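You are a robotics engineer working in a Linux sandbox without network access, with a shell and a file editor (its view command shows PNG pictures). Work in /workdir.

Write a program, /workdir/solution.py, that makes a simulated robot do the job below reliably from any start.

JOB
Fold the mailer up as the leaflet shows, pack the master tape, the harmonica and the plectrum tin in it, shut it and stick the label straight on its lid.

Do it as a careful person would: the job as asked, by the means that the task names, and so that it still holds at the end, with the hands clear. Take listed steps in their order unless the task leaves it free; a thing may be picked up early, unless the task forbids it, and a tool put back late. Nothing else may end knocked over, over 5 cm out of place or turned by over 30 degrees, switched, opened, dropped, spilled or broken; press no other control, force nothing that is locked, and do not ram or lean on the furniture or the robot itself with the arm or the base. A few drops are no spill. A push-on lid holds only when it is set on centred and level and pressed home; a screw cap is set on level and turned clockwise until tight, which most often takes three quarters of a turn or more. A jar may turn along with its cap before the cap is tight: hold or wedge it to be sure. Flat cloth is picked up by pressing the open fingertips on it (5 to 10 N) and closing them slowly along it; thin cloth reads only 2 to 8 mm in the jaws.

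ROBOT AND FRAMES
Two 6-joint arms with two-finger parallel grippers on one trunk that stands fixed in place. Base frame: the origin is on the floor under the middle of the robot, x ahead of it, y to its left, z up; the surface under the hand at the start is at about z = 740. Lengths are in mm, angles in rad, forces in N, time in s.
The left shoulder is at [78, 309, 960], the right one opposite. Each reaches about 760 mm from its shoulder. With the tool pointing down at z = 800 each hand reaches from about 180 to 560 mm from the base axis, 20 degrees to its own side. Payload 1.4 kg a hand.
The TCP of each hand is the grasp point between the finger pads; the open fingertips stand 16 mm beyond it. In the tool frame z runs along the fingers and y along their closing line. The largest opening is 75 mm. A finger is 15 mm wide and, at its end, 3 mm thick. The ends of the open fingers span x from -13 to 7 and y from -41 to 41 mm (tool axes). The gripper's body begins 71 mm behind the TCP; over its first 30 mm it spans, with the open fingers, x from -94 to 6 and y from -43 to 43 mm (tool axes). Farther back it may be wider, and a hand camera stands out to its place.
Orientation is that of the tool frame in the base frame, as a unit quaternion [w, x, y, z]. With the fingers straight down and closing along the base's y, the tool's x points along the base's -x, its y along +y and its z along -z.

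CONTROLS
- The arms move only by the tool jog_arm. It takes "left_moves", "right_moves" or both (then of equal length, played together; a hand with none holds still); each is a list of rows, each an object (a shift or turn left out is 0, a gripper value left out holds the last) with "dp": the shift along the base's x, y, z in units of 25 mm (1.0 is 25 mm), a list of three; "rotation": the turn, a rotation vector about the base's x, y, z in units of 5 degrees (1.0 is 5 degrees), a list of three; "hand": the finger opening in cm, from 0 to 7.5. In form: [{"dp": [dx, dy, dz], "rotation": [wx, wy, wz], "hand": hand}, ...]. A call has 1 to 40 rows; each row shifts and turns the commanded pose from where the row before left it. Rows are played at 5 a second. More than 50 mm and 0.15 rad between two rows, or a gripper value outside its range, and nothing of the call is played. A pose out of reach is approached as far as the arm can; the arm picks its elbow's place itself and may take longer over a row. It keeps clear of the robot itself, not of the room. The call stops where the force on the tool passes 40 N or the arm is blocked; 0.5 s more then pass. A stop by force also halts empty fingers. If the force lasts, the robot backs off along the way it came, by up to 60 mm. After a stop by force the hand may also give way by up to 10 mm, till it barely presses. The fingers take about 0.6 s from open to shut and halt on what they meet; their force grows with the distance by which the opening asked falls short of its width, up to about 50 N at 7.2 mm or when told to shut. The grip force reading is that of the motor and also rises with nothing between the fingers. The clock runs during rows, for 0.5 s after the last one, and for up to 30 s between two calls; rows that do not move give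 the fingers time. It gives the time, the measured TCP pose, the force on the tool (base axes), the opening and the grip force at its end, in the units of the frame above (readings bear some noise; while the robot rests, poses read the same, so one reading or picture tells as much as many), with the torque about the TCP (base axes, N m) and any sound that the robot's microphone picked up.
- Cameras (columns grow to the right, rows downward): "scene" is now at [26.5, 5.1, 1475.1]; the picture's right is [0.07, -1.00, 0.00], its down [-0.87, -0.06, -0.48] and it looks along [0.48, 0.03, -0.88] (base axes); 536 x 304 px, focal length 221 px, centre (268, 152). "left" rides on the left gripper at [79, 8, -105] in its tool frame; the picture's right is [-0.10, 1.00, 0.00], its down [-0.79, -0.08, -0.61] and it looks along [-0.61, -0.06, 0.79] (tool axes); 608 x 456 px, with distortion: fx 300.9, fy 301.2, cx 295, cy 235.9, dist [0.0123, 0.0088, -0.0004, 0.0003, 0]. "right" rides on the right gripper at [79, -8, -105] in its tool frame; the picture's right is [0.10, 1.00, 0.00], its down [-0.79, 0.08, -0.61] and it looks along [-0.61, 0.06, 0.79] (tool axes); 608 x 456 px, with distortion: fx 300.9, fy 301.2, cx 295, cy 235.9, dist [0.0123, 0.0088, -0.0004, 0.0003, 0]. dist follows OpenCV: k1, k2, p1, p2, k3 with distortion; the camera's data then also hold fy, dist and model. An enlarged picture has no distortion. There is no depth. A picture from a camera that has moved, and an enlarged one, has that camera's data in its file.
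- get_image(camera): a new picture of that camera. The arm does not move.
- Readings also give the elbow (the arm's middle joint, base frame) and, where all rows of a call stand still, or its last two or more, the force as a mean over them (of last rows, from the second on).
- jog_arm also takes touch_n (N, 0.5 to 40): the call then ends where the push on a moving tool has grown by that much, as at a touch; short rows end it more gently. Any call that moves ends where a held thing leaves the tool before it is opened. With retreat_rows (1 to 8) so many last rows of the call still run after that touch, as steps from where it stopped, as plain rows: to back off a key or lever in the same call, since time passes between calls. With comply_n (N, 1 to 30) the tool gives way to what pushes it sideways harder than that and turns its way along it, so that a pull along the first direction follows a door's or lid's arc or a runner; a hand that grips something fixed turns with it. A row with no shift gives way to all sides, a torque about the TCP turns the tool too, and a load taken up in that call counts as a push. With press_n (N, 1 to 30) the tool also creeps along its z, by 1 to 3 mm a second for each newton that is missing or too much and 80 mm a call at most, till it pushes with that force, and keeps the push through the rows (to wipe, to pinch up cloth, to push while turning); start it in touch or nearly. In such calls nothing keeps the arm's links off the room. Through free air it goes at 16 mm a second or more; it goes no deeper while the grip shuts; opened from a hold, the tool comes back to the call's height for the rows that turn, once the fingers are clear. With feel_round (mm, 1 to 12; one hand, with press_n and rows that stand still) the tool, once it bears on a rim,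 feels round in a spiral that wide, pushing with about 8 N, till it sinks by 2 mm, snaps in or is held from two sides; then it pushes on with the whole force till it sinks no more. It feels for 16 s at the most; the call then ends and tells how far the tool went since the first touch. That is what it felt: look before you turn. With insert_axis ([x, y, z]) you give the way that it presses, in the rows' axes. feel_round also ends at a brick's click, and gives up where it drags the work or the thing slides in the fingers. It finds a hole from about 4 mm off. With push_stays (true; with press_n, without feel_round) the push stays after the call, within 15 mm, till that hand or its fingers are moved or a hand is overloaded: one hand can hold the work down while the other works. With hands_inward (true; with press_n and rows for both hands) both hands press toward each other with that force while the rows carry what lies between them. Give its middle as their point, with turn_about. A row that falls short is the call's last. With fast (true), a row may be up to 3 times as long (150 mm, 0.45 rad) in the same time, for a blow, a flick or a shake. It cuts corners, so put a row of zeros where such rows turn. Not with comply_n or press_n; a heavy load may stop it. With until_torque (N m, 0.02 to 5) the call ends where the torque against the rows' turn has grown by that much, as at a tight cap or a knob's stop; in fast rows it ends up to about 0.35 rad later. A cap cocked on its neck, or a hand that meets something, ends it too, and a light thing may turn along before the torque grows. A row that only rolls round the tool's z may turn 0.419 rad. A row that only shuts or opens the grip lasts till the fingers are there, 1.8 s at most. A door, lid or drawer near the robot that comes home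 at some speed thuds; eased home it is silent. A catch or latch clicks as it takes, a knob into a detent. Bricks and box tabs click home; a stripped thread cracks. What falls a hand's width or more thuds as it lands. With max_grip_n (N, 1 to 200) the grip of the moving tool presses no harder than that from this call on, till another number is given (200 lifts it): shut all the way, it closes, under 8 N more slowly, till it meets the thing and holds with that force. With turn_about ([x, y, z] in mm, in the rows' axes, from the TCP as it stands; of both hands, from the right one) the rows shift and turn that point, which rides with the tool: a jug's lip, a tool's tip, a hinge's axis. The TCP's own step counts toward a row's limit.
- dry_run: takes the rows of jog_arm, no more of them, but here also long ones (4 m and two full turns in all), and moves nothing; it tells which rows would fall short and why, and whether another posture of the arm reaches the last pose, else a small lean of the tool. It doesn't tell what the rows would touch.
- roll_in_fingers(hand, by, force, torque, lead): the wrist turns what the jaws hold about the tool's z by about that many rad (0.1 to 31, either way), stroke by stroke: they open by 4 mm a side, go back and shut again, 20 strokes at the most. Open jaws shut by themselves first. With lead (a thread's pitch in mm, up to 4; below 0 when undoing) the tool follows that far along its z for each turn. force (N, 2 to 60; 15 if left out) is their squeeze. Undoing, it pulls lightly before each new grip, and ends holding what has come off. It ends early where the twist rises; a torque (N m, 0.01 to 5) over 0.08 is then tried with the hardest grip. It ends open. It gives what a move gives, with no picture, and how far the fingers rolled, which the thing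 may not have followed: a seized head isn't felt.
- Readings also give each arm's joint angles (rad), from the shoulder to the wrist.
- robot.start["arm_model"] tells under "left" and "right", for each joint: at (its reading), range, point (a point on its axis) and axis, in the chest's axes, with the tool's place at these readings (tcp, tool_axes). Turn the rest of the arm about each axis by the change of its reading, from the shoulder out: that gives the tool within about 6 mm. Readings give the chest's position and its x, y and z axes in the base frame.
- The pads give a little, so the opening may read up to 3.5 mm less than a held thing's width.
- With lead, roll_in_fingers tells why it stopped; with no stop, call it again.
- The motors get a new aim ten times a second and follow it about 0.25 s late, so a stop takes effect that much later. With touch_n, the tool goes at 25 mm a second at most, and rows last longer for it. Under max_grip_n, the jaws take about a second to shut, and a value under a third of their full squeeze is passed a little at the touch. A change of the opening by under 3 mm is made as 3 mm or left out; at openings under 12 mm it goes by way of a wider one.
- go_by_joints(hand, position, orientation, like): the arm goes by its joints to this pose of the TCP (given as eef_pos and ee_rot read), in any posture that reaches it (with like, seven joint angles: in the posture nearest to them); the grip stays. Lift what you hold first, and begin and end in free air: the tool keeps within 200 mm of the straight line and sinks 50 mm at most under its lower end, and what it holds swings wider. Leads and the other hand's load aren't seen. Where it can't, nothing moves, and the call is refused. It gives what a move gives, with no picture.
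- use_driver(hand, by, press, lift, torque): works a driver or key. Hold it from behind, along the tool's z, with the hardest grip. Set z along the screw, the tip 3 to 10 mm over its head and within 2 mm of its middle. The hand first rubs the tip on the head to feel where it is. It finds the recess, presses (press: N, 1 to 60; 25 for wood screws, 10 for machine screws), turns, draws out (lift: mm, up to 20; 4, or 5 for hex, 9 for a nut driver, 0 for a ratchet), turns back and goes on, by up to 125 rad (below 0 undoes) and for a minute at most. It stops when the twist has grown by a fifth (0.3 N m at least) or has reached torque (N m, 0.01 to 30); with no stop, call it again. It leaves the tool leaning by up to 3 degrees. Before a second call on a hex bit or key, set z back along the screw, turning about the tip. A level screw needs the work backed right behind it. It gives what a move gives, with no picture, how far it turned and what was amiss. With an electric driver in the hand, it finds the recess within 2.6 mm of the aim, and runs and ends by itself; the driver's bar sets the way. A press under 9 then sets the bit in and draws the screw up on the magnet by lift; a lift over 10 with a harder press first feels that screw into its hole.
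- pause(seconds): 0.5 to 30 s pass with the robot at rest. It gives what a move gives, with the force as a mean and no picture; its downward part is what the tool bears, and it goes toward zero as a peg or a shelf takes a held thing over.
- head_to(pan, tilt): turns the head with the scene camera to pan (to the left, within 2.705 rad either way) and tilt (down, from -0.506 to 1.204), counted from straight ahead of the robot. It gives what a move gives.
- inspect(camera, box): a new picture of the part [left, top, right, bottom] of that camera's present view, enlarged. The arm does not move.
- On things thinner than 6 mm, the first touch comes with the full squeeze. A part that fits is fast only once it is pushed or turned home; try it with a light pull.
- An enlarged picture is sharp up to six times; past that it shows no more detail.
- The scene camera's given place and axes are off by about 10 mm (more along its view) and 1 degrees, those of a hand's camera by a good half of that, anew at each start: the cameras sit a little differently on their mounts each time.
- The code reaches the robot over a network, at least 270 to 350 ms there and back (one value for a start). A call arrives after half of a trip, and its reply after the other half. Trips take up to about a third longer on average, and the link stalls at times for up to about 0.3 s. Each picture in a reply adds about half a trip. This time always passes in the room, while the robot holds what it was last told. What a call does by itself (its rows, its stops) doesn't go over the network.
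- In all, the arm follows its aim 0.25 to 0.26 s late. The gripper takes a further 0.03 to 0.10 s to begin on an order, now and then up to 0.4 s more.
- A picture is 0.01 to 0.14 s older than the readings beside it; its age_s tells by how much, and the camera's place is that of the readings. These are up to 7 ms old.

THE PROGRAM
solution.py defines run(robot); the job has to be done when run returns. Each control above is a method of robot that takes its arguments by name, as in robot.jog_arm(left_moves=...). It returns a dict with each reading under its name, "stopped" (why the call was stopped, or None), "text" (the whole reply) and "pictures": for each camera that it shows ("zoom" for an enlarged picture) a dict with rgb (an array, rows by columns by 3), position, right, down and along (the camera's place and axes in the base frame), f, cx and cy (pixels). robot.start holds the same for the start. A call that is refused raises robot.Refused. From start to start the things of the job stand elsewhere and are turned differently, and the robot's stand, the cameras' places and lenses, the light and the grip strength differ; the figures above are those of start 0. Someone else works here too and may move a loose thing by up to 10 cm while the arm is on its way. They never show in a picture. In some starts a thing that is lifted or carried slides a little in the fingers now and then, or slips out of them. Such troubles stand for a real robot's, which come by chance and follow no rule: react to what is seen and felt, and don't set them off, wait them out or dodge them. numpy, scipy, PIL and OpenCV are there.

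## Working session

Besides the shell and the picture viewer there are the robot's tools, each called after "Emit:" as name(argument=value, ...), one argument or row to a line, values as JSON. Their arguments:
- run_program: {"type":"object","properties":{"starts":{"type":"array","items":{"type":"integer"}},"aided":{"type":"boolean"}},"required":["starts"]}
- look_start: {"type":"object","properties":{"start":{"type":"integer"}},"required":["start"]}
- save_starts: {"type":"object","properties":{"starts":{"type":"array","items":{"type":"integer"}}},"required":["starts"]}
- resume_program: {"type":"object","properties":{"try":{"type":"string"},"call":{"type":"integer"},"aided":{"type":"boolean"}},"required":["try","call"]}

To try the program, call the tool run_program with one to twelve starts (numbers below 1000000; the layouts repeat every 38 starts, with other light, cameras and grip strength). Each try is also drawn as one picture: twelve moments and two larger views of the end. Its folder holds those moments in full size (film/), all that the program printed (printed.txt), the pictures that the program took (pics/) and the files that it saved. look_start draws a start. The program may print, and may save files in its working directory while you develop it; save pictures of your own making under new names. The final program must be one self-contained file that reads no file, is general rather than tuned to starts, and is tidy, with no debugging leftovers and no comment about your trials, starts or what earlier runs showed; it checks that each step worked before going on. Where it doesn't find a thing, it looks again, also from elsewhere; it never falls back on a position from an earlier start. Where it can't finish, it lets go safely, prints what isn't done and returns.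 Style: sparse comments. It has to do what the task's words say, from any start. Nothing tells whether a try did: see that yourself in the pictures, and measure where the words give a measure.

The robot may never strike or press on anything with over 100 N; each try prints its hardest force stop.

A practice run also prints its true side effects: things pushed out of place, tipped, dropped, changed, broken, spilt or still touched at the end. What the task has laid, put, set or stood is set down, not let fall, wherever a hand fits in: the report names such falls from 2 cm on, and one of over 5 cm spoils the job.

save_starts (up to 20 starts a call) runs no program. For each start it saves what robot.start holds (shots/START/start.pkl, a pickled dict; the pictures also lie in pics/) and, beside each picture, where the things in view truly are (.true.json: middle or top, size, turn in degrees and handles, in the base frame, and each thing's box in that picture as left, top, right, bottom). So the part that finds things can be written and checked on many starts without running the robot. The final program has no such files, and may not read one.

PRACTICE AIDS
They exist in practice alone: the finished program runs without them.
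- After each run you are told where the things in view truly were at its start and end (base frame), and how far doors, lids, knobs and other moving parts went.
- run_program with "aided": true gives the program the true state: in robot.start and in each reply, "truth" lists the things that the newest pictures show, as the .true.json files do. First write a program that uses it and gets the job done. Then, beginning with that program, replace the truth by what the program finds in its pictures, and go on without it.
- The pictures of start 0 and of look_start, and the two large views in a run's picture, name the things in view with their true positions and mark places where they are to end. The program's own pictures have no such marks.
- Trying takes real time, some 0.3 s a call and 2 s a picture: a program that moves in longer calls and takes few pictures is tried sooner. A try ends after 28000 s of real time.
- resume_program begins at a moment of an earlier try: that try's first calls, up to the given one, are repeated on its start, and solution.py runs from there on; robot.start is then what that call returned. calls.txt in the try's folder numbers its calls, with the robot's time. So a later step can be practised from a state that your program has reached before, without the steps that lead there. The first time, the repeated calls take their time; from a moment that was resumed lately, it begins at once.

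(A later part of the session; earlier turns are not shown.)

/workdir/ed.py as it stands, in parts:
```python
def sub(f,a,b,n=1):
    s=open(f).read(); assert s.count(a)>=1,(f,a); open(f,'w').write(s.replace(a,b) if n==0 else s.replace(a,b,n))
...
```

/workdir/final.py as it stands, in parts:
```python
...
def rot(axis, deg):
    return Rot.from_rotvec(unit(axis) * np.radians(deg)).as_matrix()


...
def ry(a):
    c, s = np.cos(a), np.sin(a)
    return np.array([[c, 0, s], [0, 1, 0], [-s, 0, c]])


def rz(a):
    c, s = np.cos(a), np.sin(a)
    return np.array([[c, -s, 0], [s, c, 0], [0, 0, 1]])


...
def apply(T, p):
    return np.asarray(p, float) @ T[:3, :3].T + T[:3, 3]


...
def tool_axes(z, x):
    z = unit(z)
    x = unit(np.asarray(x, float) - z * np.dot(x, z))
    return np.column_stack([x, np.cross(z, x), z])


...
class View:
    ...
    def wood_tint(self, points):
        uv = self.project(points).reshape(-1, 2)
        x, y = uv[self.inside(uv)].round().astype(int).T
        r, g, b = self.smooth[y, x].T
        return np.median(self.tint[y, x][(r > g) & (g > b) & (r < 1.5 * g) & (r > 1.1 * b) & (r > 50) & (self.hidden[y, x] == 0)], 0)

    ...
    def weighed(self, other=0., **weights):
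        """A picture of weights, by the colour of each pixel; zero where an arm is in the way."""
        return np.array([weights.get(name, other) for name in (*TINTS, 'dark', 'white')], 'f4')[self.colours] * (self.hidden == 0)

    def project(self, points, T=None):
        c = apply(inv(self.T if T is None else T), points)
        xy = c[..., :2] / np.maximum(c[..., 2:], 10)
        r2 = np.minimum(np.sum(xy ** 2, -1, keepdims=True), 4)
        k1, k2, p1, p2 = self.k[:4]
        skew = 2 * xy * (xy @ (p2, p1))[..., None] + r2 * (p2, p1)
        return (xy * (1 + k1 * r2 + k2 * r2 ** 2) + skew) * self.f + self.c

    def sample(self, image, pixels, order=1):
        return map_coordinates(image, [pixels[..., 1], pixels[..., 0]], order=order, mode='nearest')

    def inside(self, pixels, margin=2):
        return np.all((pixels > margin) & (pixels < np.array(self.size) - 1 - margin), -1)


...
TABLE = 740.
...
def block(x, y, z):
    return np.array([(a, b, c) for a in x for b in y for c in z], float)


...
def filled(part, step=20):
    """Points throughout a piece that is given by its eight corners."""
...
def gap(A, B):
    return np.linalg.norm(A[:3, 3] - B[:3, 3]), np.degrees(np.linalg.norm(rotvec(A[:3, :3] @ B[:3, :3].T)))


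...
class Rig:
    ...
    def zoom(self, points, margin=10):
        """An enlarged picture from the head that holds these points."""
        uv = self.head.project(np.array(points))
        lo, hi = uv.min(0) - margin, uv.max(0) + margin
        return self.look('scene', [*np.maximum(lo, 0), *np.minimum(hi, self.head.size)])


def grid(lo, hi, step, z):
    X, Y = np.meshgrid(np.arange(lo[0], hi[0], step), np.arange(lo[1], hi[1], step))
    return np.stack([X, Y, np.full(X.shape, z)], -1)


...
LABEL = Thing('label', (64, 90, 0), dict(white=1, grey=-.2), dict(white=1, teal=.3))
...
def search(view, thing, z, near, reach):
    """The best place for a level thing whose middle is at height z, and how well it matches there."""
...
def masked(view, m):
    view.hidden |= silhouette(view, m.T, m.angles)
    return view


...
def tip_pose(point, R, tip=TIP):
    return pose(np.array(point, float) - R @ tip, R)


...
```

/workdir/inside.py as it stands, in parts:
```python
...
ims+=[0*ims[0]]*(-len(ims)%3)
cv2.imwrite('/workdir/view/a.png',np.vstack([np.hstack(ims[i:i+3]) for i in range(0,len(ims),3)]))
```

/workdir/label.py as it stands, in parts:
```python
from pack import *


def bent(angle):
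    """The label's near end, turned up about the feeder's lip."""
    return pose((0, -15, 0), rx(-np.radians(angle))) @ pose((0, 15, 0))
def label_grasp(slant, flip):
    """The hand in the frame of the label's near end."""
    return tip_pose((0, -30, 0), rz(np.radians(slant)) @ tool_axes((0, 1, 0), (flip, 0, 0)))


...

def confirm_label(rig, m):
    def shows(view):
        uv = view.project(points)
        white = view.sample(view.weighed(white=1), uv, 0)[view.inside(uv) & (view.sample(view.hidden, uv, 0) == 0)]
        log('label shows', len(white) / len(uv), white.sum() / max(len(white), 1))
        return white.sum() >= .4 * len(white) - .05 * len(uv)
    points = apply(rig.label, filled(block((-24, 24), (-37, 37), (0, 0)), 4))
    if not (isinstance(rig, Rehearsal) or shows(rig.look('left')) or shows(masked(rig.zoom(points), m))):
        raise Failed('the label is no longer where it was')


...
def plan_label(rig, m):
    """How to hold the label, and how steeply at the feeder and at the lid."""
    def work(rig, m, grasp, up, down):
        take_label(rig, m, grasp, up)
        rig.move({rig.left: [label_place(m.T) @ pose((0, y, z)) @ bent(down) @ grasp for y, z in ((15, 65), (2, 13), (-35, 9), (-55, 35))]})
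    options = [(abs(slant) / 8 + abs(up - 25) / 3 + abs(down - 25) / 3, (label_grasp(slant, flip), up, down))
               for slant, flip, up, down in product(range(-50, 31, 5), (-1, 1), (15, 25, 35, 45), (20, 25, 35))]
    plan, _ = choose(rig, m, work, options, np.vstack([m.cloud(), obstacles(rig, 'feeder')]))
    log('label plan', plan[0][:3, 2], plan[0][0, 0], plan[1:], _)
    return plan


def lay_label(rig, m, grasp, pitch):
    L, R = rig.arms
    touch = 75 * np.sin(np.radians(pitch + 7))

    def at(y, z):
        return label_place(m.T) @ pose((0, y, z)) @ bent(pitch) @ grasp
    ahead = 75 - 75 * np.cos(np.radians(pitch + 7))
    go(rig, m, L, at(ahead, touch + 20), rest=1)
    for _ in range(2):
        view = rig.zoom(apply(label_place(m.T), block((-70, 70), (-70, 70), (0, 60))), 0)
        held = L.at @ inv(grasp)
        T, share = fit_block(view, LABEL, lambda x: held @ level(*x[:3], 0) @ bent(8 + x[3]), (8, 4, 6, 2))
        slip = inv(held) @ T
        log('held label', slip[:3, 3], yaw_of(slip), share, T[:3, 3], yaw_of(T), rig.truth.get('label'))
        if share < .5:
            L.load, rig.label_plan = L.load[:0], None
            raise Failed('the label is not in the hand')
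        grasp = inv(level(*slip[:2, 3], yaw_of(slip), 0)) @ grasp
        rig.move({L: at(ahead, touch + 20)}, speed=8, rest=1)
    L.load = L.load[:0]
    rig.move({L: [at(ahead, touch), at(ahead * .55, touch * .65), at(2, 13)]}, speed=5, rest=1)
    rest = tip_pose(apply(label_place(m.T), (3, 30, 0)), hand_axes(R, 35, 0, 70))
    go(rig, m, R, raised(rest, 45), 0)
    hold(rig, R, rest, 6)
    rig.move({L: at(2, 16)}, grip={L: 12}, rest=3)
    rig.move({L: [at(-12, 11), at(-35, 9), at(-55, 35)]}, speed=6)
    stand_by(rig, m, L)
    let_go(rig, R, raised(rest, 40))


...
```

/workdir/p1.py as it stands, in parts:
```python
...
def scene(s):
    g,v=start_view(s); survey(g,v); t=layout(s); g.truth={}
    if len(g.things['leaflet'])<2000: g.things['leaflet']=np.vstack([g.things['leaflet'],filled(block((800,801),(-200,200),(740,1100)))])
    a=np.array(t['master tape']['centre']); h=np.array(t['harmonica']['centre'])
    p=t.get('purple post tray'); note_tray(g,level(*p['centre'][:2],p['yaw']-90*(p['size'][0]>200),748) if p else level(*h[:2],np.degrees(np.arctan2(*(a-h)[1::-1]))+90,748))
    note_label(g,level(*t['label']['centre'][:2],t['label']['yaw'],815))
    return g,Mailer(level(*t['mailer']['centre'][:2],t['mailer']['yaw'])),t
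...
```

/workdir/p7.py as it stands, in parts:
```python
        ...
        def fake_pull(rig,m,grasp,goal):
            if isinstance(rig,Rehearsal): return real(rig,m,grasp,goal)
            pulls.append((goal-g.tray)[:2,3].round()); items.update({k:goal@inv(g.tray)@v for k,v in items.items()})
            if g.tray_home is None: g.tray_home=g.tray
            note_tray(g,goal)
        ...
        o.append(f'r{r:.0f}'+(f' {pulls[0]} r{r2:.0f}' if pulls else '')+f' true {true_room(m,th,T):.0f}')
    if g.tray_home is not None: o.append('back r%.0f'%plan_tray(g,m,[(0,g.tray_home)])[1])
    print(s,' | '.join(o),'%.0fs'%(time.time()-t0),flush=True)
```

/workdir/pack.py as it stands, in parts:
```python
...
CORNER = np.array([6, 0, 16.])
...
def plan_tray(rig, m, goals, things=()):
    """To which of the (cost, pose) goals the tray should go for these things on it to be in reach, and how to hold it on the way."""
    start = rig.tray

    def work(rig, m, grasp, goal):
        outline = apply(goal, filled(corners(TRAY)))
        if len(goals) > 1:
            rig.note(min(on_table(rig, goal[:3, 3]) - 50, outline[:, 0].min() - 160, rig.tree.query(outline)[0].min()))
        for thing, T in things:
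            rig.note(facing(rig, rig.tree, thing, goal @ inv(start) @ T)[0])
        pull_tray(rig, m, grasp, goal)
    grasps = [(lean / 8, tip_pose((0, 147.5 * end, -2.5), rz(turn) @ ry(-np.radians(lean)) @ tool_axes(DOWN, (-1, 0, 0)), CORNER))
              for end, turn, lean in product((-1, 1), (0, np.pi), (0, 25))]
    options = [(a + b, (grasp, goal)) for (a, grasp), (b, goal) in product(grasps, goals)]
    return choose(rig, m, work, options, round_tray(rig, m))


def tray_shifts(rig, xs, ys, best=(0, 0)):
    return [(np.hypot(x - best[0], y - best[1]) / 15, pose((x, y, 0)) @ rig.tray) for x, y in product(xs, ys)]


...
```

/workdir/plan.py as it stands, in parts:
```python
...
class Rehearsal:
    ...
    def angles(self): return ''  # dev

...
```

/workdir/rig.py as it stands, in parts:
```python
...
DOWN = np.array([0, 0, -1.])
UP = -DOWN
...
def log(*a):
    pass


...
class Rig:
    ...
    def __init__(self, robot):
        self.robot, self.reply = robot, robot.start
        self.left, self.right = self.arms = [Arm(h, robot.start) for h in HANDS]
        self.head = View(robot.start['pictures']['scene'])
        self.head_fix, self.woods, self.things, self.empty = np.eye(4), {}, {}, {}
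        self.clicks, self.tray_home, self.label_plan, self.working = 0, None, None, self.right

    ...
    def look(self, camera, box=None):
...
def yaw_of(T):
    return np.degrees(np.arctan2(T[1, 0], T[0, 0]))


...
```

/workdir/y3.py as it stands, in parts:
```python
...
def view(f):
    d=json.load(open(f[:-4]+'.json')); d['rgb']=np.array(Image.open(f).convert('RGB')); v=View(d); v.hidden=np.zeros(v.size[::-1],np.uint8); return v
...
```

```bash
cd /workdir && grep -h "^.*label plan" runs/08[0-7]_*/log.txt | awk '{$1=$1};1' | cut -c1-60 | sort | uniq -c | sort -rn | head -20; sed -n 1,75p model.py | grep -n "class View" ; grep -n "class View" -A75 *.py | grep -v "^final\|^solution" | head -95; cat devrun.py; cat build.py | head -40
```

```text
      7 label plan [-0.3 1. 0. ] -0.97 (25, 25) 9.53
      6 label plan [-0.2 1. 0. ] -0.98 (25, 25) 7.98
      1 label plan [0.4 0.9 0. ] 0.91 (25, 25) 5.2
      1 label plan [0.4 0.9 0. ] 0.91 (25, 25) 4.09
      1 label plan [0.4 0.9 0. ] 0.91 (25, 25) 4.02
      1 label plan [0.3 1. 0. ] 0.97 (25, 20) 3.47
      1 label plan [0.3 1. 0. ] -0.97 (35, 25) 6.83
      1 label plan [0.3 0.9 0. ] 0.94 (25, 25) 8.48
      1 label plan [0.3 0.9 0. ] 0.94 (25, 25) 7.88
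      1 label plan [0.3 0.9 0. ] 0.94 (25, 25) 7.53
      1 label plan [0.3 0.9 0. ] 0.94 (25, 20) 4.33
      1 label plan [0.2 1. 0. ] 0.98 (25, 25) 6.04
      1 label plan [0.2 1. 0. ] 0.98 (25, 25) 3.09
      1 label plan [0. 1. 0.] -1.0 (25, 35) 12.77
      1 label plan [0. 1. 0.] -1.0 (25, 25) 9.94
      1 label plan [0. 1. 0.] -1.0 (25, 25) 9.74
      1 label plan [0. 1. 0.] -1.0 (25, 25) 9.66
      1 label plan [0. 1. 0.] -1.0 (25, 25) 9.56
      1 label plan [0. 1. 0.] -1.0 (25, 25) 9.16
      1 label plan [0. 1. 0.] -1.0 (25, 25) 8.81
--
model.py:84:class View:
model.py-85-    hidden = wood = None
model.py-86-
model.py-87-    def __init__(self, pic):
model.py-88-        self.rgb = pic['rgb']
model.py-89-        self.T = pose(pic['position'], np.column_stack([pic['right'], pic['down'], pic['along']]))
model.py-90-        self.T[:3, :3] = Rot.from_matrix(self.T[:3, :3]).as_matrix()
model.py-91-        self.f = np.array([pic['f'], pic.get('fy', pic['f'])])
model.py-92-        self.c = np.array([pic['cx'], pic['cy']]) - .5
model.py-93-        self.k = pic.get('dist', [0, 0, 0, 0, 0])
model.py-94-        self.size = self.rgb.shape[1::-1]
model.py-95-        smooth = cv2.GaussianBlur(self.rgb.astype('f4'), (0, 0), .8)
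model.py-96-        r, g, b = np.moveaxis(smooth, -1, 0)
model.py-97-        self.smooth = smooth
model.py-98-        self.chroma = (g + b) / 2 - r
model.py-99-        self.teal = (self.chroma > .09 * (r + g + b) + 2) & (g - r > .09 * (r + g + b) + 2) & (b - r > .4 * (g - r))
model.py-100-
model.py-101-    @cached_property
model.py-102-    def tint(self):
model.py-103-        r, g, b = np.moveaxis(np.log(self.smooth + 6), -1, 0)
model.py-104-        return np.stack([r - b, g - (r + b) / 2, (r + g + b) / 3], -1)
model.py-105-
model.py-106-    def wood_tint(self, points):
model.py-107-        uv = self.project(points).reshape(-1, 2)
model.py-108-        x, y = uv[self.inside(uv)].round().astype(int).T
model.py-109-        r, g, b = self.smooth[y, x].T
model.py-110-        return np.median(self.tint[y, x][(r > g) & (g > b) & (r < 1.5 * g) & (r > 1.1 * b) & (r > 50) & (self.hidden[y, x] == 0)], 0)
model.py-111-
model.py-112-    @cached_property
model.py-113-    def colours(self):
model.py-114-        tint = self.tint - self.wood
model.py-115-        nearest = np.argmin([np.sum((tint[..., :2] - t) ** 2 * (1, 2.5), -1) for t in TINTS.values()], 0)
model.py-116-        return np.select([(tint[..., 2] < -1.05) & (nearest < 2), (tint[..., 2] > -.42) & (nearest == 1)],
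model.py-117-                         [len(TINTS), len(TINTS) + 1], nearest)
model.py-118-
model.py-119-    def weighed(self, other=0., **weights):
model.py-120-        """A picture of weights, by the colour of each pixel; zero where an arm is in the way."""
model.py-121-        return np.array([weights.get(name, other) for name in (*TINTS, 'dark', 'white')], 'f4')[self.colours] * (self.hidden == 0)
model.py-122-
model.py-123-    def project(self, points, T=None):
model.py-124-        c = apply(inv(self.T if T is None else T), points)
model.py-125-        xy = c[..., :2] / np.maximum(c[..., 2:], 10)
model.py-126-        r2 = np.minimum(np.sum(xy ** 2, -1, keepdims=True), 4)
model.py-127-        k1, k2, p1, p2 = self.k[:4]
model.py-128-        skew = 2 * xy * (xy @ (p2, p1))[..., None] + r2 * (p2, p1)
model.py-129-        return (xy * (1 + k1 * r2 + k2 * r2 ** 2) + skew) * self.f + self.c
model.py-130-
model.py-131-    def sample(self, image, pixels, order=1):
model.py-132-        return map_coordinates(image, [pixels[..., 1], pixels[..., 0]], order=order, mode='nearest')
model.py-133-
model.py-134-    def inside(self, pixels, margin=2):
model.py-135-        return np.all((pixels > margin) & (pixels < np.array(self.size) - 1 - margin), -1)
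model.py-136-
model.py-137-
model.py-138-def in_front(outline, camera):
model.py-139-    """The part of a polygon that lies in front of a camera."""
model.py-140-    depth, out = apply(inv(camera), outline)[:, 2] - 15, []
model.py-141-    for p, q, a, b in zip(outline, np.roll(outline, -1, 0), depth, np.roll(depth, -1)):
model.py-142-        out += [p] * int(a > 0) + ([p + (q - p) * a / (a - b)] if a * b < 0 else [])
model.py-143-    return np.array(out)
model.py-144-
model.py-145-
model.py-146-def silhouette(view, box, angles, T=None):
model.py-147-    mask = np.zeros(view.size[::-1], np.uint8)
model.py-148-    for name, P in panel_poses(angles).items():
model.py-149-        outline = in_front(apply(box @ P, [(x, y, 0) for x, y in PANELS[name][3]]), view.T if T is None else T)
model.py-150-        if len(outline):
model.py-151-            cv2.fillPoly(mask, [np.round(view.project(outline, T) * 8).astype(np.int32)], 1, shift=3)
model.py-152-    return mask
model.py-153-
model.py-154-
model.py-155-def find_edges(view, box, angles, reach, T=None, names=None):
model.py-156-    """Points of the model's outline, and where the teal ends beside each of them in the picture."""
model.py-157-    mask = silhouette(view, box, angles, T)
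model.py-158-    found = {}
model.py-159-    steps = np.arange(-reach - 3, reach + 3.1, .5)
--
import sys, traceback
from dev2 import *
import see, room, plan, cal, task, lid, pack, label, job
from job import *
for mod in (see, room, plan, cal, task, lid, pack, label, job): mod.log=log
TAGS='look back front right left tape harmonica tin tray flaps wing shut label'.split()
def main(robot, resume=None, until=None, steps=None, tries=None):
    if resume:
        g,e=DevRig.restore(robot,*resume); m=e['m']; first=TAGS.index(resume[1])+1
    else:
        g=DevRig(robot); m=Mailer(level(*MIDDLE,0)); first=0
    todo=[(f.__name__,f) for f in steps] if steps else list(zip(TAGS,job.STEPS.values()))[first:TAGS.index(until)+1 if until else None]
    try:
        for tag,f in todo:
            log('==',tag)
            if not attempt(g,m,f): log('GAVE UP'); break
            g.checkpoint(tag,m=m)
    except Exception: log('CRASH',traceback.format_exc())
    finally: g.dump()
def which(robot, cands):
    """pick the (run, tag, ...) whose checkpoint matches robot.start"""
    def miss(c):
        d,_=pickle.load(open(rundir(c[0])+f'/cp_{c[1]}.pkl','rb'))
        return sum(np.abs(np.subtract(d['reply'][k],robot.start[k])).sum() for k in ('time','left_eef_pos','right_eef_pos'))
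    return min(cands,key=miss)
import ast, re, sys
PARTS = [('Geometry and kinematics', ['kin']), ('The mailer and pictures of it', ['model']), ('Arms', ['arm', 'rig', 'geo']),
         ('Finding things', ['see', 'room']), ('Planning', ['plan']), ('Calibrating and keeping track of the mailer', ['cal']),
         ('Walls', ['task']), ('Lid', ['lid']), ('Packing', ['pack']), ('Label', ['label']), ('The job', ['job'])]
HEAD = '''"""Fold the mailer, pack the master tape, the harmonica and the plectrum tin, shut it and label it.

Lengths are in mm and forces in N; poses are 4 x 4 matrices. The flat blank serves as the target on which
the cameras and the arms are calibrated. Each step is rehearsed to find a place with room for it, done,
and checked before the next one begins.
"""
import re
from collections import namedtuple
from contextlib import suppress
from copy import copy
from functools import cached_property, lru_cache, partial
from itertools import product

import cv2
import numpy as np
from scipy.ndimage import map_coordinates
from scipy.optimize import least_squares
from scipy.spatial import cKDTree
from scipy.spatial.transform import Rotation as Rot
'''
def strip(name):
    src = open(name + '.py').read(); lines = src.split('\n'); drop = set()
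    for n in ast.walk(ast.parse(src)):
        if isinstance(n, (ast.Import, ast.ImportFrom)) or isinstance(n, ast.FunctionDef) and n.name == 'log' or \
           isinstance(n, ast.Expr) and isinstance(n.value, ast.Call) and getattr(n.value.func, 'id', '') == 'log':
            assert lines[n.lineno - 1][:n.col_offset].strip() == '' and lines[n.end_lineno - 1][n.end_col_offset:].strip() == '', (name, n.lineno)
            drop |= set(range(n.lineno - 1, n.end_lineno))
    return '\n'.join(l for i, l in enumerate(lines) if i not in drop and not l.endswith('# dev')).strip()
out = HEAD + ''.join('\n\n# ' + title + '\n\n' + '\n\n\n'.join(map(strip, mods)) + '\n' for title, mods in PARTS)
out = re.sub(r'\n{4,}', '\n\n\n', out)
out = re.sub(r'\n\n\n( +\S)', r'\n\n\1', out)
out = re.sub(r'(# [^\n]*)\n\n(def |class )', r'\1\n\n\2', out)
tree = ast.parse(out)
loads = {n.id for n in ast.walk(tree) if isinstance(n, ast.Name) and isinstance(n.ctx, ast.Load)} | {n.attr for n in ast.walk(tree) if isinstance(n, ast.Attribute) and isinstance(n.ctx, ast.Load)}
tops = [n.name for n in tree.body if isinstance(n, (ast.FunctionDef, ast.ClassDef))] + [x.id for n in tree.body if isinstance(n, ast.Assign) for t in n.targets for x in ast.walk(t) if isinstance(x, ast.Name)]
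tops += [a.asname or a.name for n in tree.body if isinstance(n, (ast.Import, ast.ImportFrom)) for a in n.names]
```

```bash
cd /workdir && cat > l1.py <<'E'
import glob,json,os
from PIL import Image
from job import *
def load(f):
    d=json.load(open(f[:-4]+'.json')); d['rgb']=np.array(Image.open(f).convert('RGB')); v=View(d); v.hidden=np.zeros(v.size[::-1],'u1'); return v
tiles=[]
for d in sorted(glob.glob('runs/085_*')+glob.glob('runs/089_*')+glob.glob('runs/090_*')):
    fs=sorted(glob.glob(d+'/pics/*zoom.png')); sc=[f for f in sorted(glob.glob(d+'/pics/*scene.png')) if '/000_' not in f]
    wood=load(sc[0]).wood_tint(grid((360,-450),(760,450),8,TABLE)); o=[]
    for f in fs[-4:-2]+([d+'/pics/520_zoom.png',d+'/pics/522_zoom.png'] if d.endswith('171') else []):
        v=load(f); v.wood=wood
        ray=v.T[:3,:3]@np.r_[(np.array(v.size)/2-v.c)/v.f,1]; c=v.T[:3,3]+ray*(841-v.T[2,3])/ray[2]
        T,match=search(v,LABEL,860,c,25)
        uv=v.project(apply(T,filled(block((-24,24),(-37,37),(0,0)),4)))
        o.append(round(float(np.mean(v.sample(v.weighed(white=1),uv,0)*v.inside(uv))),2))
        im=v.rgb.copy(); im[v.weighed(white=1)>0]=(255,255,0)
        for p in uv[::3].astype(int): cv2.circle(im,tuple(map(int,p)),1,(255,0,0),-1)
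    im=cv2.resize(im,(232,132)); cv2.putText(im,d[-3:],(3,14),0,.5,(255,255,255),1); tiles.append(im)
    print(d[5:],o,end='; ')
cv2.imwrite('view/a.png',np.vstack([np.hstack(tiles[i:i+6]) for i in range(0,36,6)])[...,::-1])
E
cat runs/090_start171/pics/520_zoom.json | head -c 400; echo; python3 l1.py
```

```text
{"position": [31.7, 0.1, 1479.9], "right": [0.0014, -1.0, 0.0], "down": [-0.8425, -0.0012, -0.5387], "along": [0.5387, 0.0008, -0.8425], "f": 1423.7, "cx": 173.7, "cy": 28.7, "age_s": 0.029}
085_start114 [0.63, 0.64]; 085_start115 [0.68, 0.62]; 085_start116 [0.59, 0.54]; 085_start117 [0.5, 0.58]; 085_start118 [0.53, 0.53]; 085_start119 [0.55, 0.51]; 085_start120 [0.6, 0.63]; 085_start121 [0.71, 0.66]; 085_start122 [0.0, 0.0]; 085_start123 [0.6, 0.61]; 085_start124 [0.63, 0.64]; 085_start125 [0.64, 0.59]; 089_start138 [0.64, 0.57]; 089_start139 [0.42, 0.43]; 089_start140 [0.59, 0.59]; 089_start141 [0.63, 0.66]; 089_start142 [0.62, 0.63]; 089_start143 [0.62, 0.7]; 089_start144 [0.69, 0.68]; 089_start145 [0.6, 0.59]; 089_start146 [0.61, 0.61]; 089_start147 [0.62, 0.58]; 089_start148 [0.64, 0.64]; 089_start149 [0.6, 0.58]; 090_start150 [0.57, 0.57]; 090_start151 [0.63, 0.62]; 090_start164 [0.6, 0.56]; 090_start165 [0.55, 0.58]; 090_start166 [0.67, 0.65]; 090_start167 [0.58, 0.57]; 090_start168 [0.62, 0.65]; 090_start169 [0.65, 0.66]; 090_start170 [0.57, 0.5]; 090_start171 [0.54, 0.54, 0.09, 0.08]; 090_start172 [0.62, 0.61]; 090_start173 [0.57, 0.62]; 
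```

View /workdir/view/a.png

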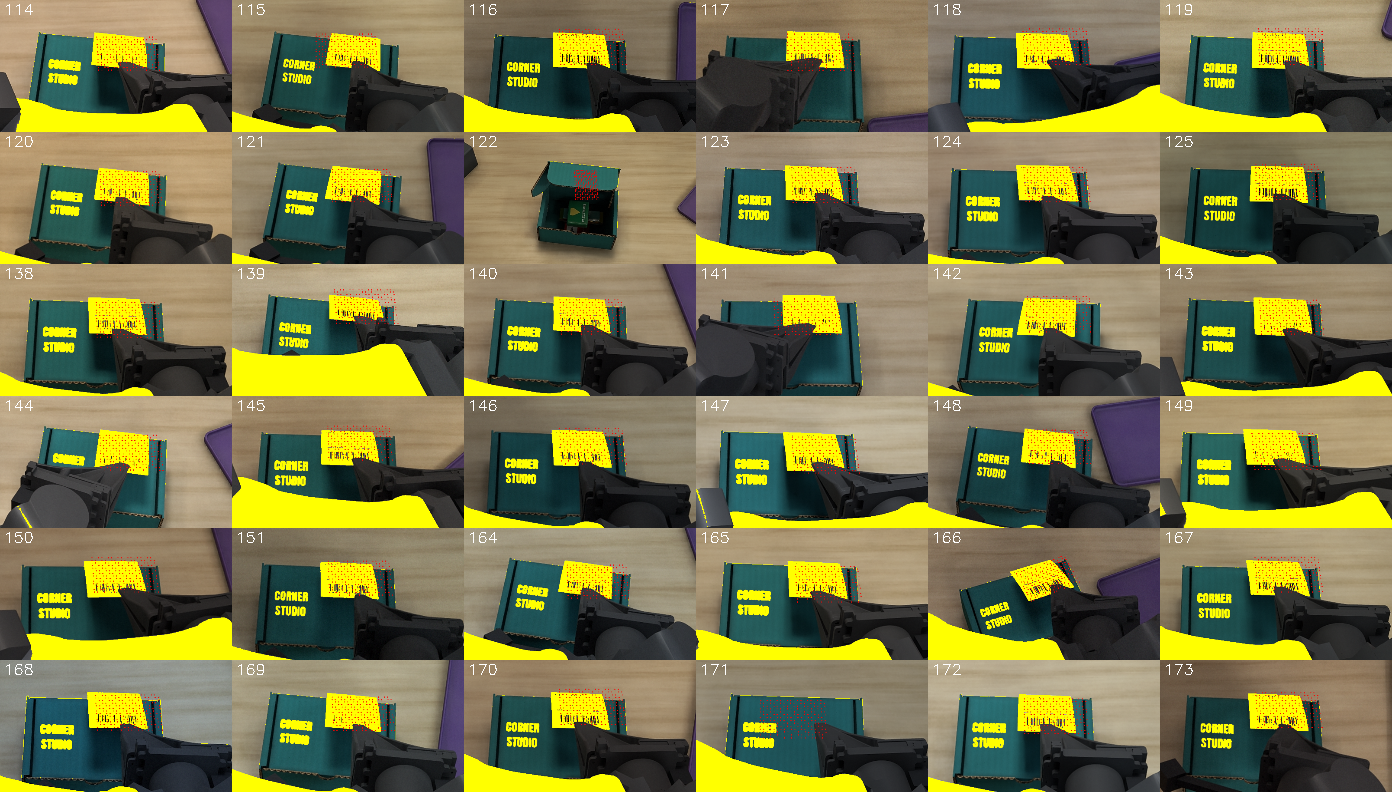

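```bash
cd /workdir && cat > l2.py <<'E'
import glob,cv2,numpy as np,os
tiles=[]
for d in sorted(glob.glob('runs/089_*')+glob.glob('runs/090_*')):
    f=sorted(glob.glob(d+'/pics/*left.png'))[-2] if not d.endswith('171') else d+'/pics/507_left.png'
    im=cv2.imread(f)[20:300,150:430]; im=cv2.resize(im,(232,232)); im=(255*(im/255.)**.8).astype('u1'); cv2.putText(im,d[-3:],(3,18),0,.6,(0,0,255),2); tiles.append(im)
cv2.imwrite('view/a.png',np.vstack([np.hstack(tiles[i:i+6]) for i in range(0,24,6)]))
E
python3 l2.py; for d in runs/089_* runs/090_*; do n=$(wc -l < $d/calls.txt); echo -n "${d: -3}: "; tail -n 45 $d/calls.txt | awk 'NR>1{printf "%s%.1f ",substr($4,1,1),$2-p} {p=$2}' | cut -c1-75; echo; done | grep -v '^$' | head -24
```

```text
138: j3.5 i0.3 j15.5 g0.4 j2.7 j1.0 j2.1 j4.6 i0.4 g0.6 j3.7 j4.1 i0.3 j1.5 i0.4
139: j3.5 i0.3 j14.2 g0.4 j2.5 j1.2 j2.1 j4.4 i0.3 g0.6 j3.8 j3.4 i0.5 j1.5 i0.3
140: j3.7 i0.3 j13.6 g0.3 j2.5 j1.1 j1.9 j4.5 i0.3 g0.5 j3.6 j5.4 i0.3 j1.4 i0.4
141: j1.0 g0.4 j2.5 j1.2 j2.1 j4.5 i0.4 g0.5 g1.7 j3.1 g1.0 j5.6 i0.4 j1.5 i0.3 
142: j3.5 i0.3 j10.6 g0.3 j2.4 j1.1 j2.2 j4.5 i0.3 g0.5 j3.6 j6.0 i0.3 j1.5 i0.3
143: j3.6 i0.3 j12.7 g0.3 j2.5 j1.0 j2.1 j4.5 i0.3 g0.5 j3.7 j4.1 i0.3 j1.6 i0.3
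144: j3.5 i0.2 j6.8 g0.3 j2.5 j1.1 j2.0 j4.4 i0.3 g0.4 j3.7 j5.9 i0.3 j1.4 i0.3 
145: j3.7 i0.4 j9.8 g0.4 j2.6 j1.1 j2.1 j4.5 i0.4 g0.6 j3.8 j6.6 i0.4 j1.7 i0.5 
146: j3.7 i0.3 j14.8 g0.3 j2.6 j1.1 j2.1 j4.5 i0.4 g0.6 j3.7 j3.6 i0.4 j1.5 i0.4
147: g0.4 j2.6 j1.0 j2.2 j4.5 i0.3 g0.6 j3.7 j3.7 i0.3 j1.5 i0.4 j1.6 j3.1 j3.5 
148: j3.5 i0.3 j13.6 g0.3 j2.5 j1.0 j2.2 j4.5 i0.3 g0.5 j3.7 j5.2 i0.3 j1.6 i0.3
149: j3.5 i0.3 j13.8 g0.3 j2.6 j1.0 j2.1 j4.4 i0.3 g0.5 j3.6 j4.0 i0.3 j1.5 i0.3
150: j3.7 i0.4 j10.1 g0.3 j2.6 j1.1 j2.1 j4.5 i0.3 g0.5 j4.0 j6.8 i0.4 j1.6 i0.4
151: j3.5 i0.3 j10.9 g0.3 j2.4 j1.0 j2.2 j4.4 i0.3 g0.5 j3.6 j5.2 i0.3 j1.8 i0.3
164: j3.5 i0.3 j11.8 g0.3 j2.5 j1.1 j2.2 j4.5 i0.3 g0.5 j3.7 j3.7 i0.3 j1.5 i0.3
165: j3.6 i0.5 j14.6 g0.5 j2.6 j1.1 j2.2 j4.5 i0.4 g0.6 j3.8 j3.4 i0.4 j1.6 i0.3
166: i0.4 j12.3 g0.3 j2.5 j1.0 j2.3 j4.4 i0.3 g0.5 j3.8 j9.2 j3.4 i0.6 j1.8 i0.4
167: j3.6 i0.3 j14.0 g0.3 j2.5 j1.3 j2.0 j4.5 i0.3 g0.5 j3.8 j4.3 i0.3 j1.5 i0.4
168: j3.6 i0.4 j15.7 g0.4 j2.6 j1.1 j2.2 j4.5 i0.4 g0.5 j3.8 j4.8 i0.4 j1.8 i0.3
169: j3.6 i0.3 j16.4 g0.4 j2.6 j1.0 j2.2 j4.6 i0.4 g0.5 j3.7 j5.6 i0.3 j1.7 i0.3
170: j3.6 i0.3 j11.5 g0.3 j2.5 j1.0 j2.2 j4.5 i0.2 g0.5 j3.7 j3.7 i0.3 j1.4 i0.3
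171: j3.5 i0.4 j8.3 g0.4 j2.6 j1.2 j2.1 j4.5 i0.3 g0.5 j4.0 j7.0 i0.3 j1.7 i0.4 
172: j3.6 i0.4 j15.4 g0.4 j2.6 j1.1 j2.0 j4.6 i0.4 g0.6 j3.8 j4.8 i0.4 j1.6 i0.4
173: j3.6 i0.4 j12.9 g0.3 j2.6 j1.1 j2.3 j4.5 i0.3 g0.5 j3.7 j4.9 i0.3 j1.7 i0.4
```

View /workdir/view/a.png

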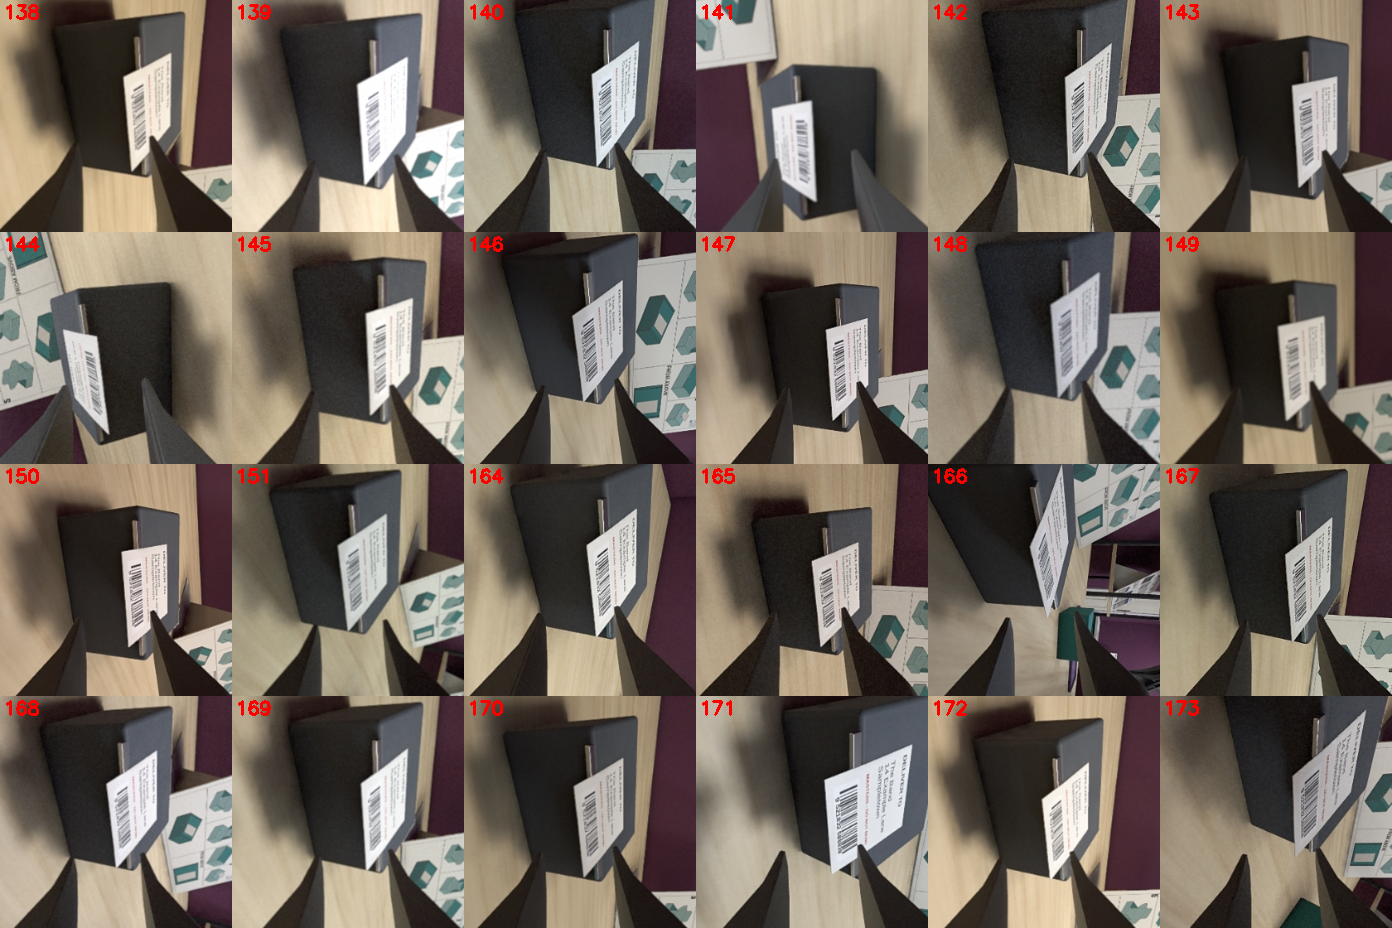

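```bash
cd /workdir && cat ed.py && python3 - <<'E'
from ed import *
sub('pack.py','''    grasps = [(lean / 8, tip_pose((0, 147.5 * end, -2.5), rz(turn) @ ry(-np.radians(lean)) @ tool_axes(DOWN, (-1, 0, 0)), CORNER))
              for end, turn, lean in product((-1, 1), (0, np.pi), (0, 25))]
''','''    rims = [(0, 0, y, 0) for y in (-147.5, 147.5)] + [(8, x, y, 90) for x, y in product((-67.5, 67.5), (-60, 60))]
    grasps = [(cost + lean / 8, tip_pose((x, y, -2.5), rot(UP, along + turn) @ ry(-np.radians(lean)) @ tool_axes(DOWN, (-1, 0, 0)), CORNER))
              for (cost, x, y, along), turn, lean in product(rims, (0, 180), (0, 25))]
''')
sub('label.py','''def confirm_label(rig, m):
    def shows(view):
        uv = view.project(points)
        white = view.sample(view.weighed(white=1), uv, 0)[view.inside(uv) & (view.sample(view.hidden, uv, 0) == 0)]
        log('label shows', len(white) / len(uv), white.sum() / max(len(white), 1))
        return white.sum() >= .4 * len(white) - .05 * len(uv)
    points = apply(rig.label, filled(block((-24, 24), (-37, 37), (0, 0)), 4))
    if not (isinstance(rig, Rehearsal) or shows(rig.look('left')) or shows(masked(rig.zoom(points), m))):
''','''def whiteness(view, T):
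    """How much of a label at this place shows white, and how much of it is in sight."""
    uv = view.project(apply(T, LABEL_FACE))
    in_sight = view.inside(uv) & (view.sample(view.hidden, uv, 0) == 0)
    return np.mean(view.sample(view.weighed(white=1), uv, 0) * in_sight), in_sight.mean()


def confirm_label(rig, m):
    def shows(view):
        white, in_sight = whiteness(view, rig.label)
        log('label shows', white, in_sight)
        return white >= .4 * in_sight - .05
    if not (isinstance(rig, Rehearsal) or shows(rig.look('left')) or shows(masked(rig.zoom(apply(rig.label, LABEL_FACE)), m))):
''')
sub('label.py','''from pack import *

''','''from pack import *

LABEL_FACE = filled(block((-24, 24), (-37, 37), (0, 0)), 4)

''')
sub('label.py','''    options = [(abs(slant) / 8 + abs(up - 25) / 3 + abs(down - 25) / 3, (label_grasp(slant, flip), up, down))
               for slant, flip, up, down in product(range(-50, 31, 5), (-1, 1), (15, 25, 35, 45), (20, 25, 35))]
''','''    grasps = [(abs(slant) / 8, label_grasp(slant, flip)) for slant, flip in product(range(-50, 31, 5), (-1, 1))]
    options = [(cost + 4 * sum(gap(grasp, G)[1] < 20 for G in rig.missed) + abs(up - 25) / 3 + abs(down - 25) / 3, (grasp, up, down))
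               for (cost, grasp), up, down in product(grasps, (15, 25, 35, 45), (20, 25, 35))]
''')
sub('label.py','''share, T[:3, 3], yaw_of(T), rig.truth.get('label'))
        if share < .5:
            L.load''','''share, whiteness(view, T), T[:3, 3], yaw_of(T), rig.truth.get('label'))
        if share < .5 or whiteness(view, T)[0] < .15:
            rig.missed.append(grasp)
            L.load''')
sub('rig.py','''self.clicks, self.tray_home, self.label_plan, self.working = 0, None, None, self.right''','''self.clicks, self.tray_home, self.label_plan, self.missed, self.working = 0, None, None, [], self.right''')
E
sed -i 's/pulls.append((goal-g.tray)\[:2,3\].round())/pulls.append(f"{(goal-g.tray)[:2,3].round()}"+("S" if abs(grasp[1,3])<100 else ""))/' p7.py
sed -i "s/o.append('back r%.0f'%plan_tray(g,m,\[(0,g.tray_home)\])\[1\])/(G,_),r=plan_tray(g,m,[(0,g.tray_home)]); o.append('back r%.0f'%r+('S' if abs(G[1,3])<100 else ''))/" p7.py
python3 p7.py $(seq 0 2 36) > o1.txt 2>&1 & python3 p7.py $(seq 1 2 37) > o2.txt 2>&1; wait; sort -n o1.txt o2.txt | grep back
cat > p9.py <<'E'
from p7 import *
for s in (8,11,13,17,18,28,30,31,34):
    g,m,t=scene(s); t0=time.time(); (G,goal),room=plan_tray(g,m,tray_shifts(g,range(-90,61,30),range(-130,-69,20),(0,-130))); print(s,'S' if abs(G[1,3])<100 else 'end',(goal-g.tray)[:2,3].round(),round(room),round(time.time()-t0))
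g,m,t=scene(19); m.T,m.angles,*_=pickle.load(open('/tmp/pk19.pkl','rb')); m.angles.update(lid=90,tuck=90,wingL=90,wingR=90); label.log=lambda *a:print(*[np.round(x,1) if not isinstance(x,str) else x for x in a])
for i in range(5): t0=time.time(); g.missed.append(plan_label(g,m)[0]); print(round(time.time()-t0))
E
python3 p9.py
```

```text
def sub(f,a,b,n=1):
    s=open(f).read(); assert s.count(a)>=1,(f,a); open(f,'w').write(s.replace(a,b) if n==0 else s.replace(a,b,n))
def cut(f,a,b,new):
    s=open(f).read(); i=s.index(a); j=len(s) if b is None else s.index(b,i+1); open(f,'w').write(s[:i]+new+s[j:])
0 r25 true 32 | r25 true 39 | r4 [ 20. -30.] r25 true 26 | back r25 1s
1 r25 true 40 | r25 true 40 | r-17 [-20.  30.] r25 true 40 | back r25 1s
3 r1 [60.  0.] r25 true 31 | r25 true 40 | r25 true 40 | back r25 2s
6 r25 true 40 | r25 true 40 | r1 [40.  0.] r25 true 40 | back r25 1s
8 r-132 [-140.   90.] r15 true 40 | r25 true 40 | r25 true 40 | back r25 9s
11 r25 true 40 | r25 true 40 | r25 true 40 | back r25 0s
12 r-176 [-120.  -30.] r25 true 40 | r25 true 40 | r25 true 40 | back r25 4s
13 r25 true 40 | r25 true 40 | r25 true 40 | back r25 0s
14 r1 [  0. -90.]S r25 true 40 | r25 true 40 | r14 true 40 | back r25S 8s
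17 r25 true 28 | r25 true 40 | r25 true 40 | back r25 0s
18 r25 true 40 | r25 true 40 | r25 true 40 | back r25 0s
20 r2 [ 20. -30.] r25 true 30 | r25 true 40 | r25 true 40 | back r25 1s
22 r-100 [-80.   0.] r25 true 40 | r25 true 40 | r25 true 40 | back r25 2s
24 r25 true 40 | r25 true 35 | r2 [60.  0.] r25 true 35 | back r25 1s
25 r19 true 19 | r25 true 40 | r-12 [-20.   0.] r25 true 40 | back r25 0s
28 r-11 [80.  0.] r25 true 40 | r25 true 40 | r25 true 40 | back r25 2s
29 r-33 [-40.  30.] r25 true 40 | r25 true 40 | r25 true 40 | back r25 1s
30 r25 true 40 | r25 true 40 | r25 true 40 | back r25 0s
31 r25 true 40 | r25 true 40 | r25 true 40 | back r25 0s
33 r-99 [-60.  60.] r25 true 40 | r25 true 40 | r25 true 40 | back r25 2s
34 r25 true 40 | r25 true 40 | r25 true 40 | back r25 0s
8 end [   0. -130.] 10 0
11 end [   0. -130.] 25 0
13 end [   0. -130.] 25 0
17 end [   0. -130.] 25 0
18 end [   0. -130.] 25 0
28 end [   0. -130.] 25 0
30 end [   0. -130.] 25 0
31 end [   0. -130.] 25 0
34 end [   0. -130.] 25 0
label plan [0.3 1.  0. ] 1.0 [25 25] 8.8
2
label plan [0. 1. 0.] -1.0 [45 25] 9.7
2
label plan [0.3 1.  0. ] 1.0 [25 25] 8.8
2
label plan [0. 1. 0.] -1.0 [45 25] 9.7
2
label plan [0.3 1.  0. ] 1.0 [25 25] 8.8
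2
```

```bash
cd /workdir && grep -H "label plan" runs/*/log.txt | grep "(45\|(35\|(15" | cut -c1-100; cat > p10.py <<'E'
from p7 import *
for s in map(int,sys.argv[1:]):
    g,m,t=scene(s); m.T,m.angles,*_=pickle.load(open(f'/tmp/pk{s}.pkl','rb')); m.angles.update(lid=90,tuck=90,wingL=90,wingR=90); o=[]
    label.log=lambda *a:o.append(f'slant{np.degrees(np.arcsin(-a[1][0])):.0f} f{a[2]:.0f} {a[3]} r{a[4]:.0f}')
    plan_label(g,m)
    real=label.choose; label.choose=lambda rig,m,w,opts,th:real(rig,m,w,[x for x in opts if x[1][1]!=45],th); plan_label(g,m); label.choose=real
    print(s,o[0],'' if o[0]==o[1] else '=> '+o[1],flush=True)
E
python3 p10.py $(seq 0 2 36) > o1.txt 2>&1 & python3 p10.py $(seq 1 2 37) > o2.txt 2>&1; wait; sort -n o1.txt o2.txt
```

```text
runs/080_start59/log.txt:label plan [0.3 1.  0. ] -0.97 (35, 25) 6.83
0 slant10 f-1 (25, 25) r10 
1 slant-0 f-1 (25, 25) r10 
2 slant-15 f1 (25, 25) r9 
3 slant-5 f-1 (25, 25) r8 
4 slant25 f-1 (25, 35) r12 
5 slant15 f-1 (25, 25) r9 
6 slant-15 f1 (25, 25) r9 
7 slant-5 f-1 (25, 25) r10 
8 slant10 f-1 (25, 25) r10 
9 slant-15 f1 (25, 25) r9 
10 slant-0 f-1 (25, 25) r10 
11 slant-0 f-1 (25, 25) r10 
12 slant-0 f-1 (25, 25) r10 
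13 slant10 f-1 (25, 25) r10 
14 slant-15 f1 (25, 20) r7 
15 slant-0 f-1 (25, 25) r10 
16 slant-10 f-1 (25, 25) r9 
17 slant-0 f-1 (25, 25) r10 
18 slant-0 f-1 (25, 25) r10 
19 slant-15 f1 (25, 25) r9 
20 slant-0 f-1 (25, 25) r10 
21 slant-15 f1 (25, 25) r9 
22 slant-0 f-1 (25, 25) r10 
23 slant-0 f-1 (25, 25) r10 
24 slant10 f-1 (25, 25) r10 
25 slant-0 f-1 (25, 25) r10 
26 slant-0 f-1 (25, 25) r10 
27 slant-15 f1 (25, 25) r9 
28 slant-0 f-1 (25, 25) r10 
29 slant10 f-1 (25, 25) r10 
30 slant-15 f1 (25, 25) r9 
31 slant10 f-1 (25, 25) r10 
32 slant5 f-1 (25, 25) r10 
33 slant-0 f-1 (25, 25) r10 
34 slant-0 f-1 (25, 25) r10 
35 slant-15 f1 (25, 25) r9 
36 slant20 f-1 (25, 25) r9 
37 slant-0 f-1 (25, 25) r10 
```

```bash
cd /workdir && python3 - <<'E'
from ed import *
sub('label.py','(15, 25, 35, 45), (20, 25, 35)','(15, 25, 35), (20, 25, 35)')
E
python3 build.py && diff bak8/final.py final.py; python3 -c "import final" && cp final.py solution.py && mkdir -p bak9 && cp kin.py model.py arm.py rig.py geo.py see.py room.py plan.py cal.py task.py lid.py pack.py label.py job.py build.py final.py bak9/
```

```text
twice: set()
unused: []
unread attributes: {'__class__'}
lines 2307 long 0 max 144 []
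517c517
<         self.clicks, self.tray_home, self.label_plan, self.working = 0, None, None, self.right
---
>         self.clicks, self.tray_home, self.label_plan, self.missed, self.working = 0, None, None, [], self.right
1775,1776c1775,1777
<     grasps = [(lean / 8, tip_pose((0, 147.5 * end, -2.5), rz(turn) @ ry(-np.radians(lean)) @ tool_axes(DOWN, (-1, 0, 0)), CORNER))
<               for end, turn, lean in product((-1, 1), (0, np.pi), (0, 25))]
---
>     rims = [(0, 0, y, 0) for y in (-147.5, 147.5)] + [(8, x, y, 90) for x, y in product((-67.5, 67.5), (-60, 60))]
>     grasps = [(cost + lean / 8, tip_pose((x, y, -2.5), rot(UP, along + turn) @ ry(-np.radians(lean)) @ tool_axes(DOWN, (-1, 0, 0)), CORNER))
>               for (cost, x, y, along), turn, lean in product(rims, (0, 180), (0, 25))]
1857a1859,1861
> LABEL_FACE = filled(block((-24, 24), (-37, 37), (0, 0)), 4)
> 
> 
1871a1876,1882
> def whiteness(view, T):
>     """How much of a label at this place shows white, and how much of it is in sight."""
>     uv = view.project(apply(T, LABEL_FACE))
>     in_sight = view.inside(uv) & (view.sample(view.hidden, uv, 0) == 0)
>     return np.mean(view.sample(view.weighed(white=1), uv, 0) * in_sight), in_sight.mean()
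> 
> 
1874,1878c1885,1887
<         uv = view.project(points)
<         white = view.sample(view.weighed(white=1), uv, 0)[view.inside(uv) & (view.sample(view.hidden, uv, 0) == 0)]
<         return white.sum() >= .4 * len(white) - .05 * len(uv)
<     points = apply(rig.label, filled(block((-24, 24), (-37, 37), (0, 0)), 4))
<     if not (isinstance(rig, Rehearsal) or shows(rig.look('left')) or shows(masked(rig.zoom(points), m))):
---
>         white, in_sight = whiteness(view, rig.label)
>         return white >= .4 * in_sight - .05
>     if not (isinstance(rig, Rehearsal) or shows(rig.look('left')) or shows(masked(rig.zoom(apply(rig.label, LABEL_FACE)), m))):
1901,1902c1910,1912
<     options = [(abs(slant) / 8 + abs(up - 25) / 3 + abs(down - 25) / 3, (label_grasp(slant, flip), up, down))
<                for slant, flip, up, down in product(range(-50, 31, 5), (-1, 1), (15, 25, 35, 45), (20, 25, 35))]
---
>     grasps = [(abs(slant) / 8, label_grasp(slant, flip)) for slant, flip in product(range(-50, 31, 5), (-1, 1))]
>     options = [(cost + 4 * sum(gap(grasp, G)[1] < 20 for G in rig.missed) + abs(up - 25) / 3 + abs(down - 25) / 3, (grasp, up, down))
>                for (cost, grasp), up, down in product(grasps, (15, 25, 35), (20, 25, 35))]
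1920c1930,1931
<         if share < .5:
---
>         if share < .5 or whiteness(view, T)[0] < .15:
>             rig.missed.append(grasp)
```

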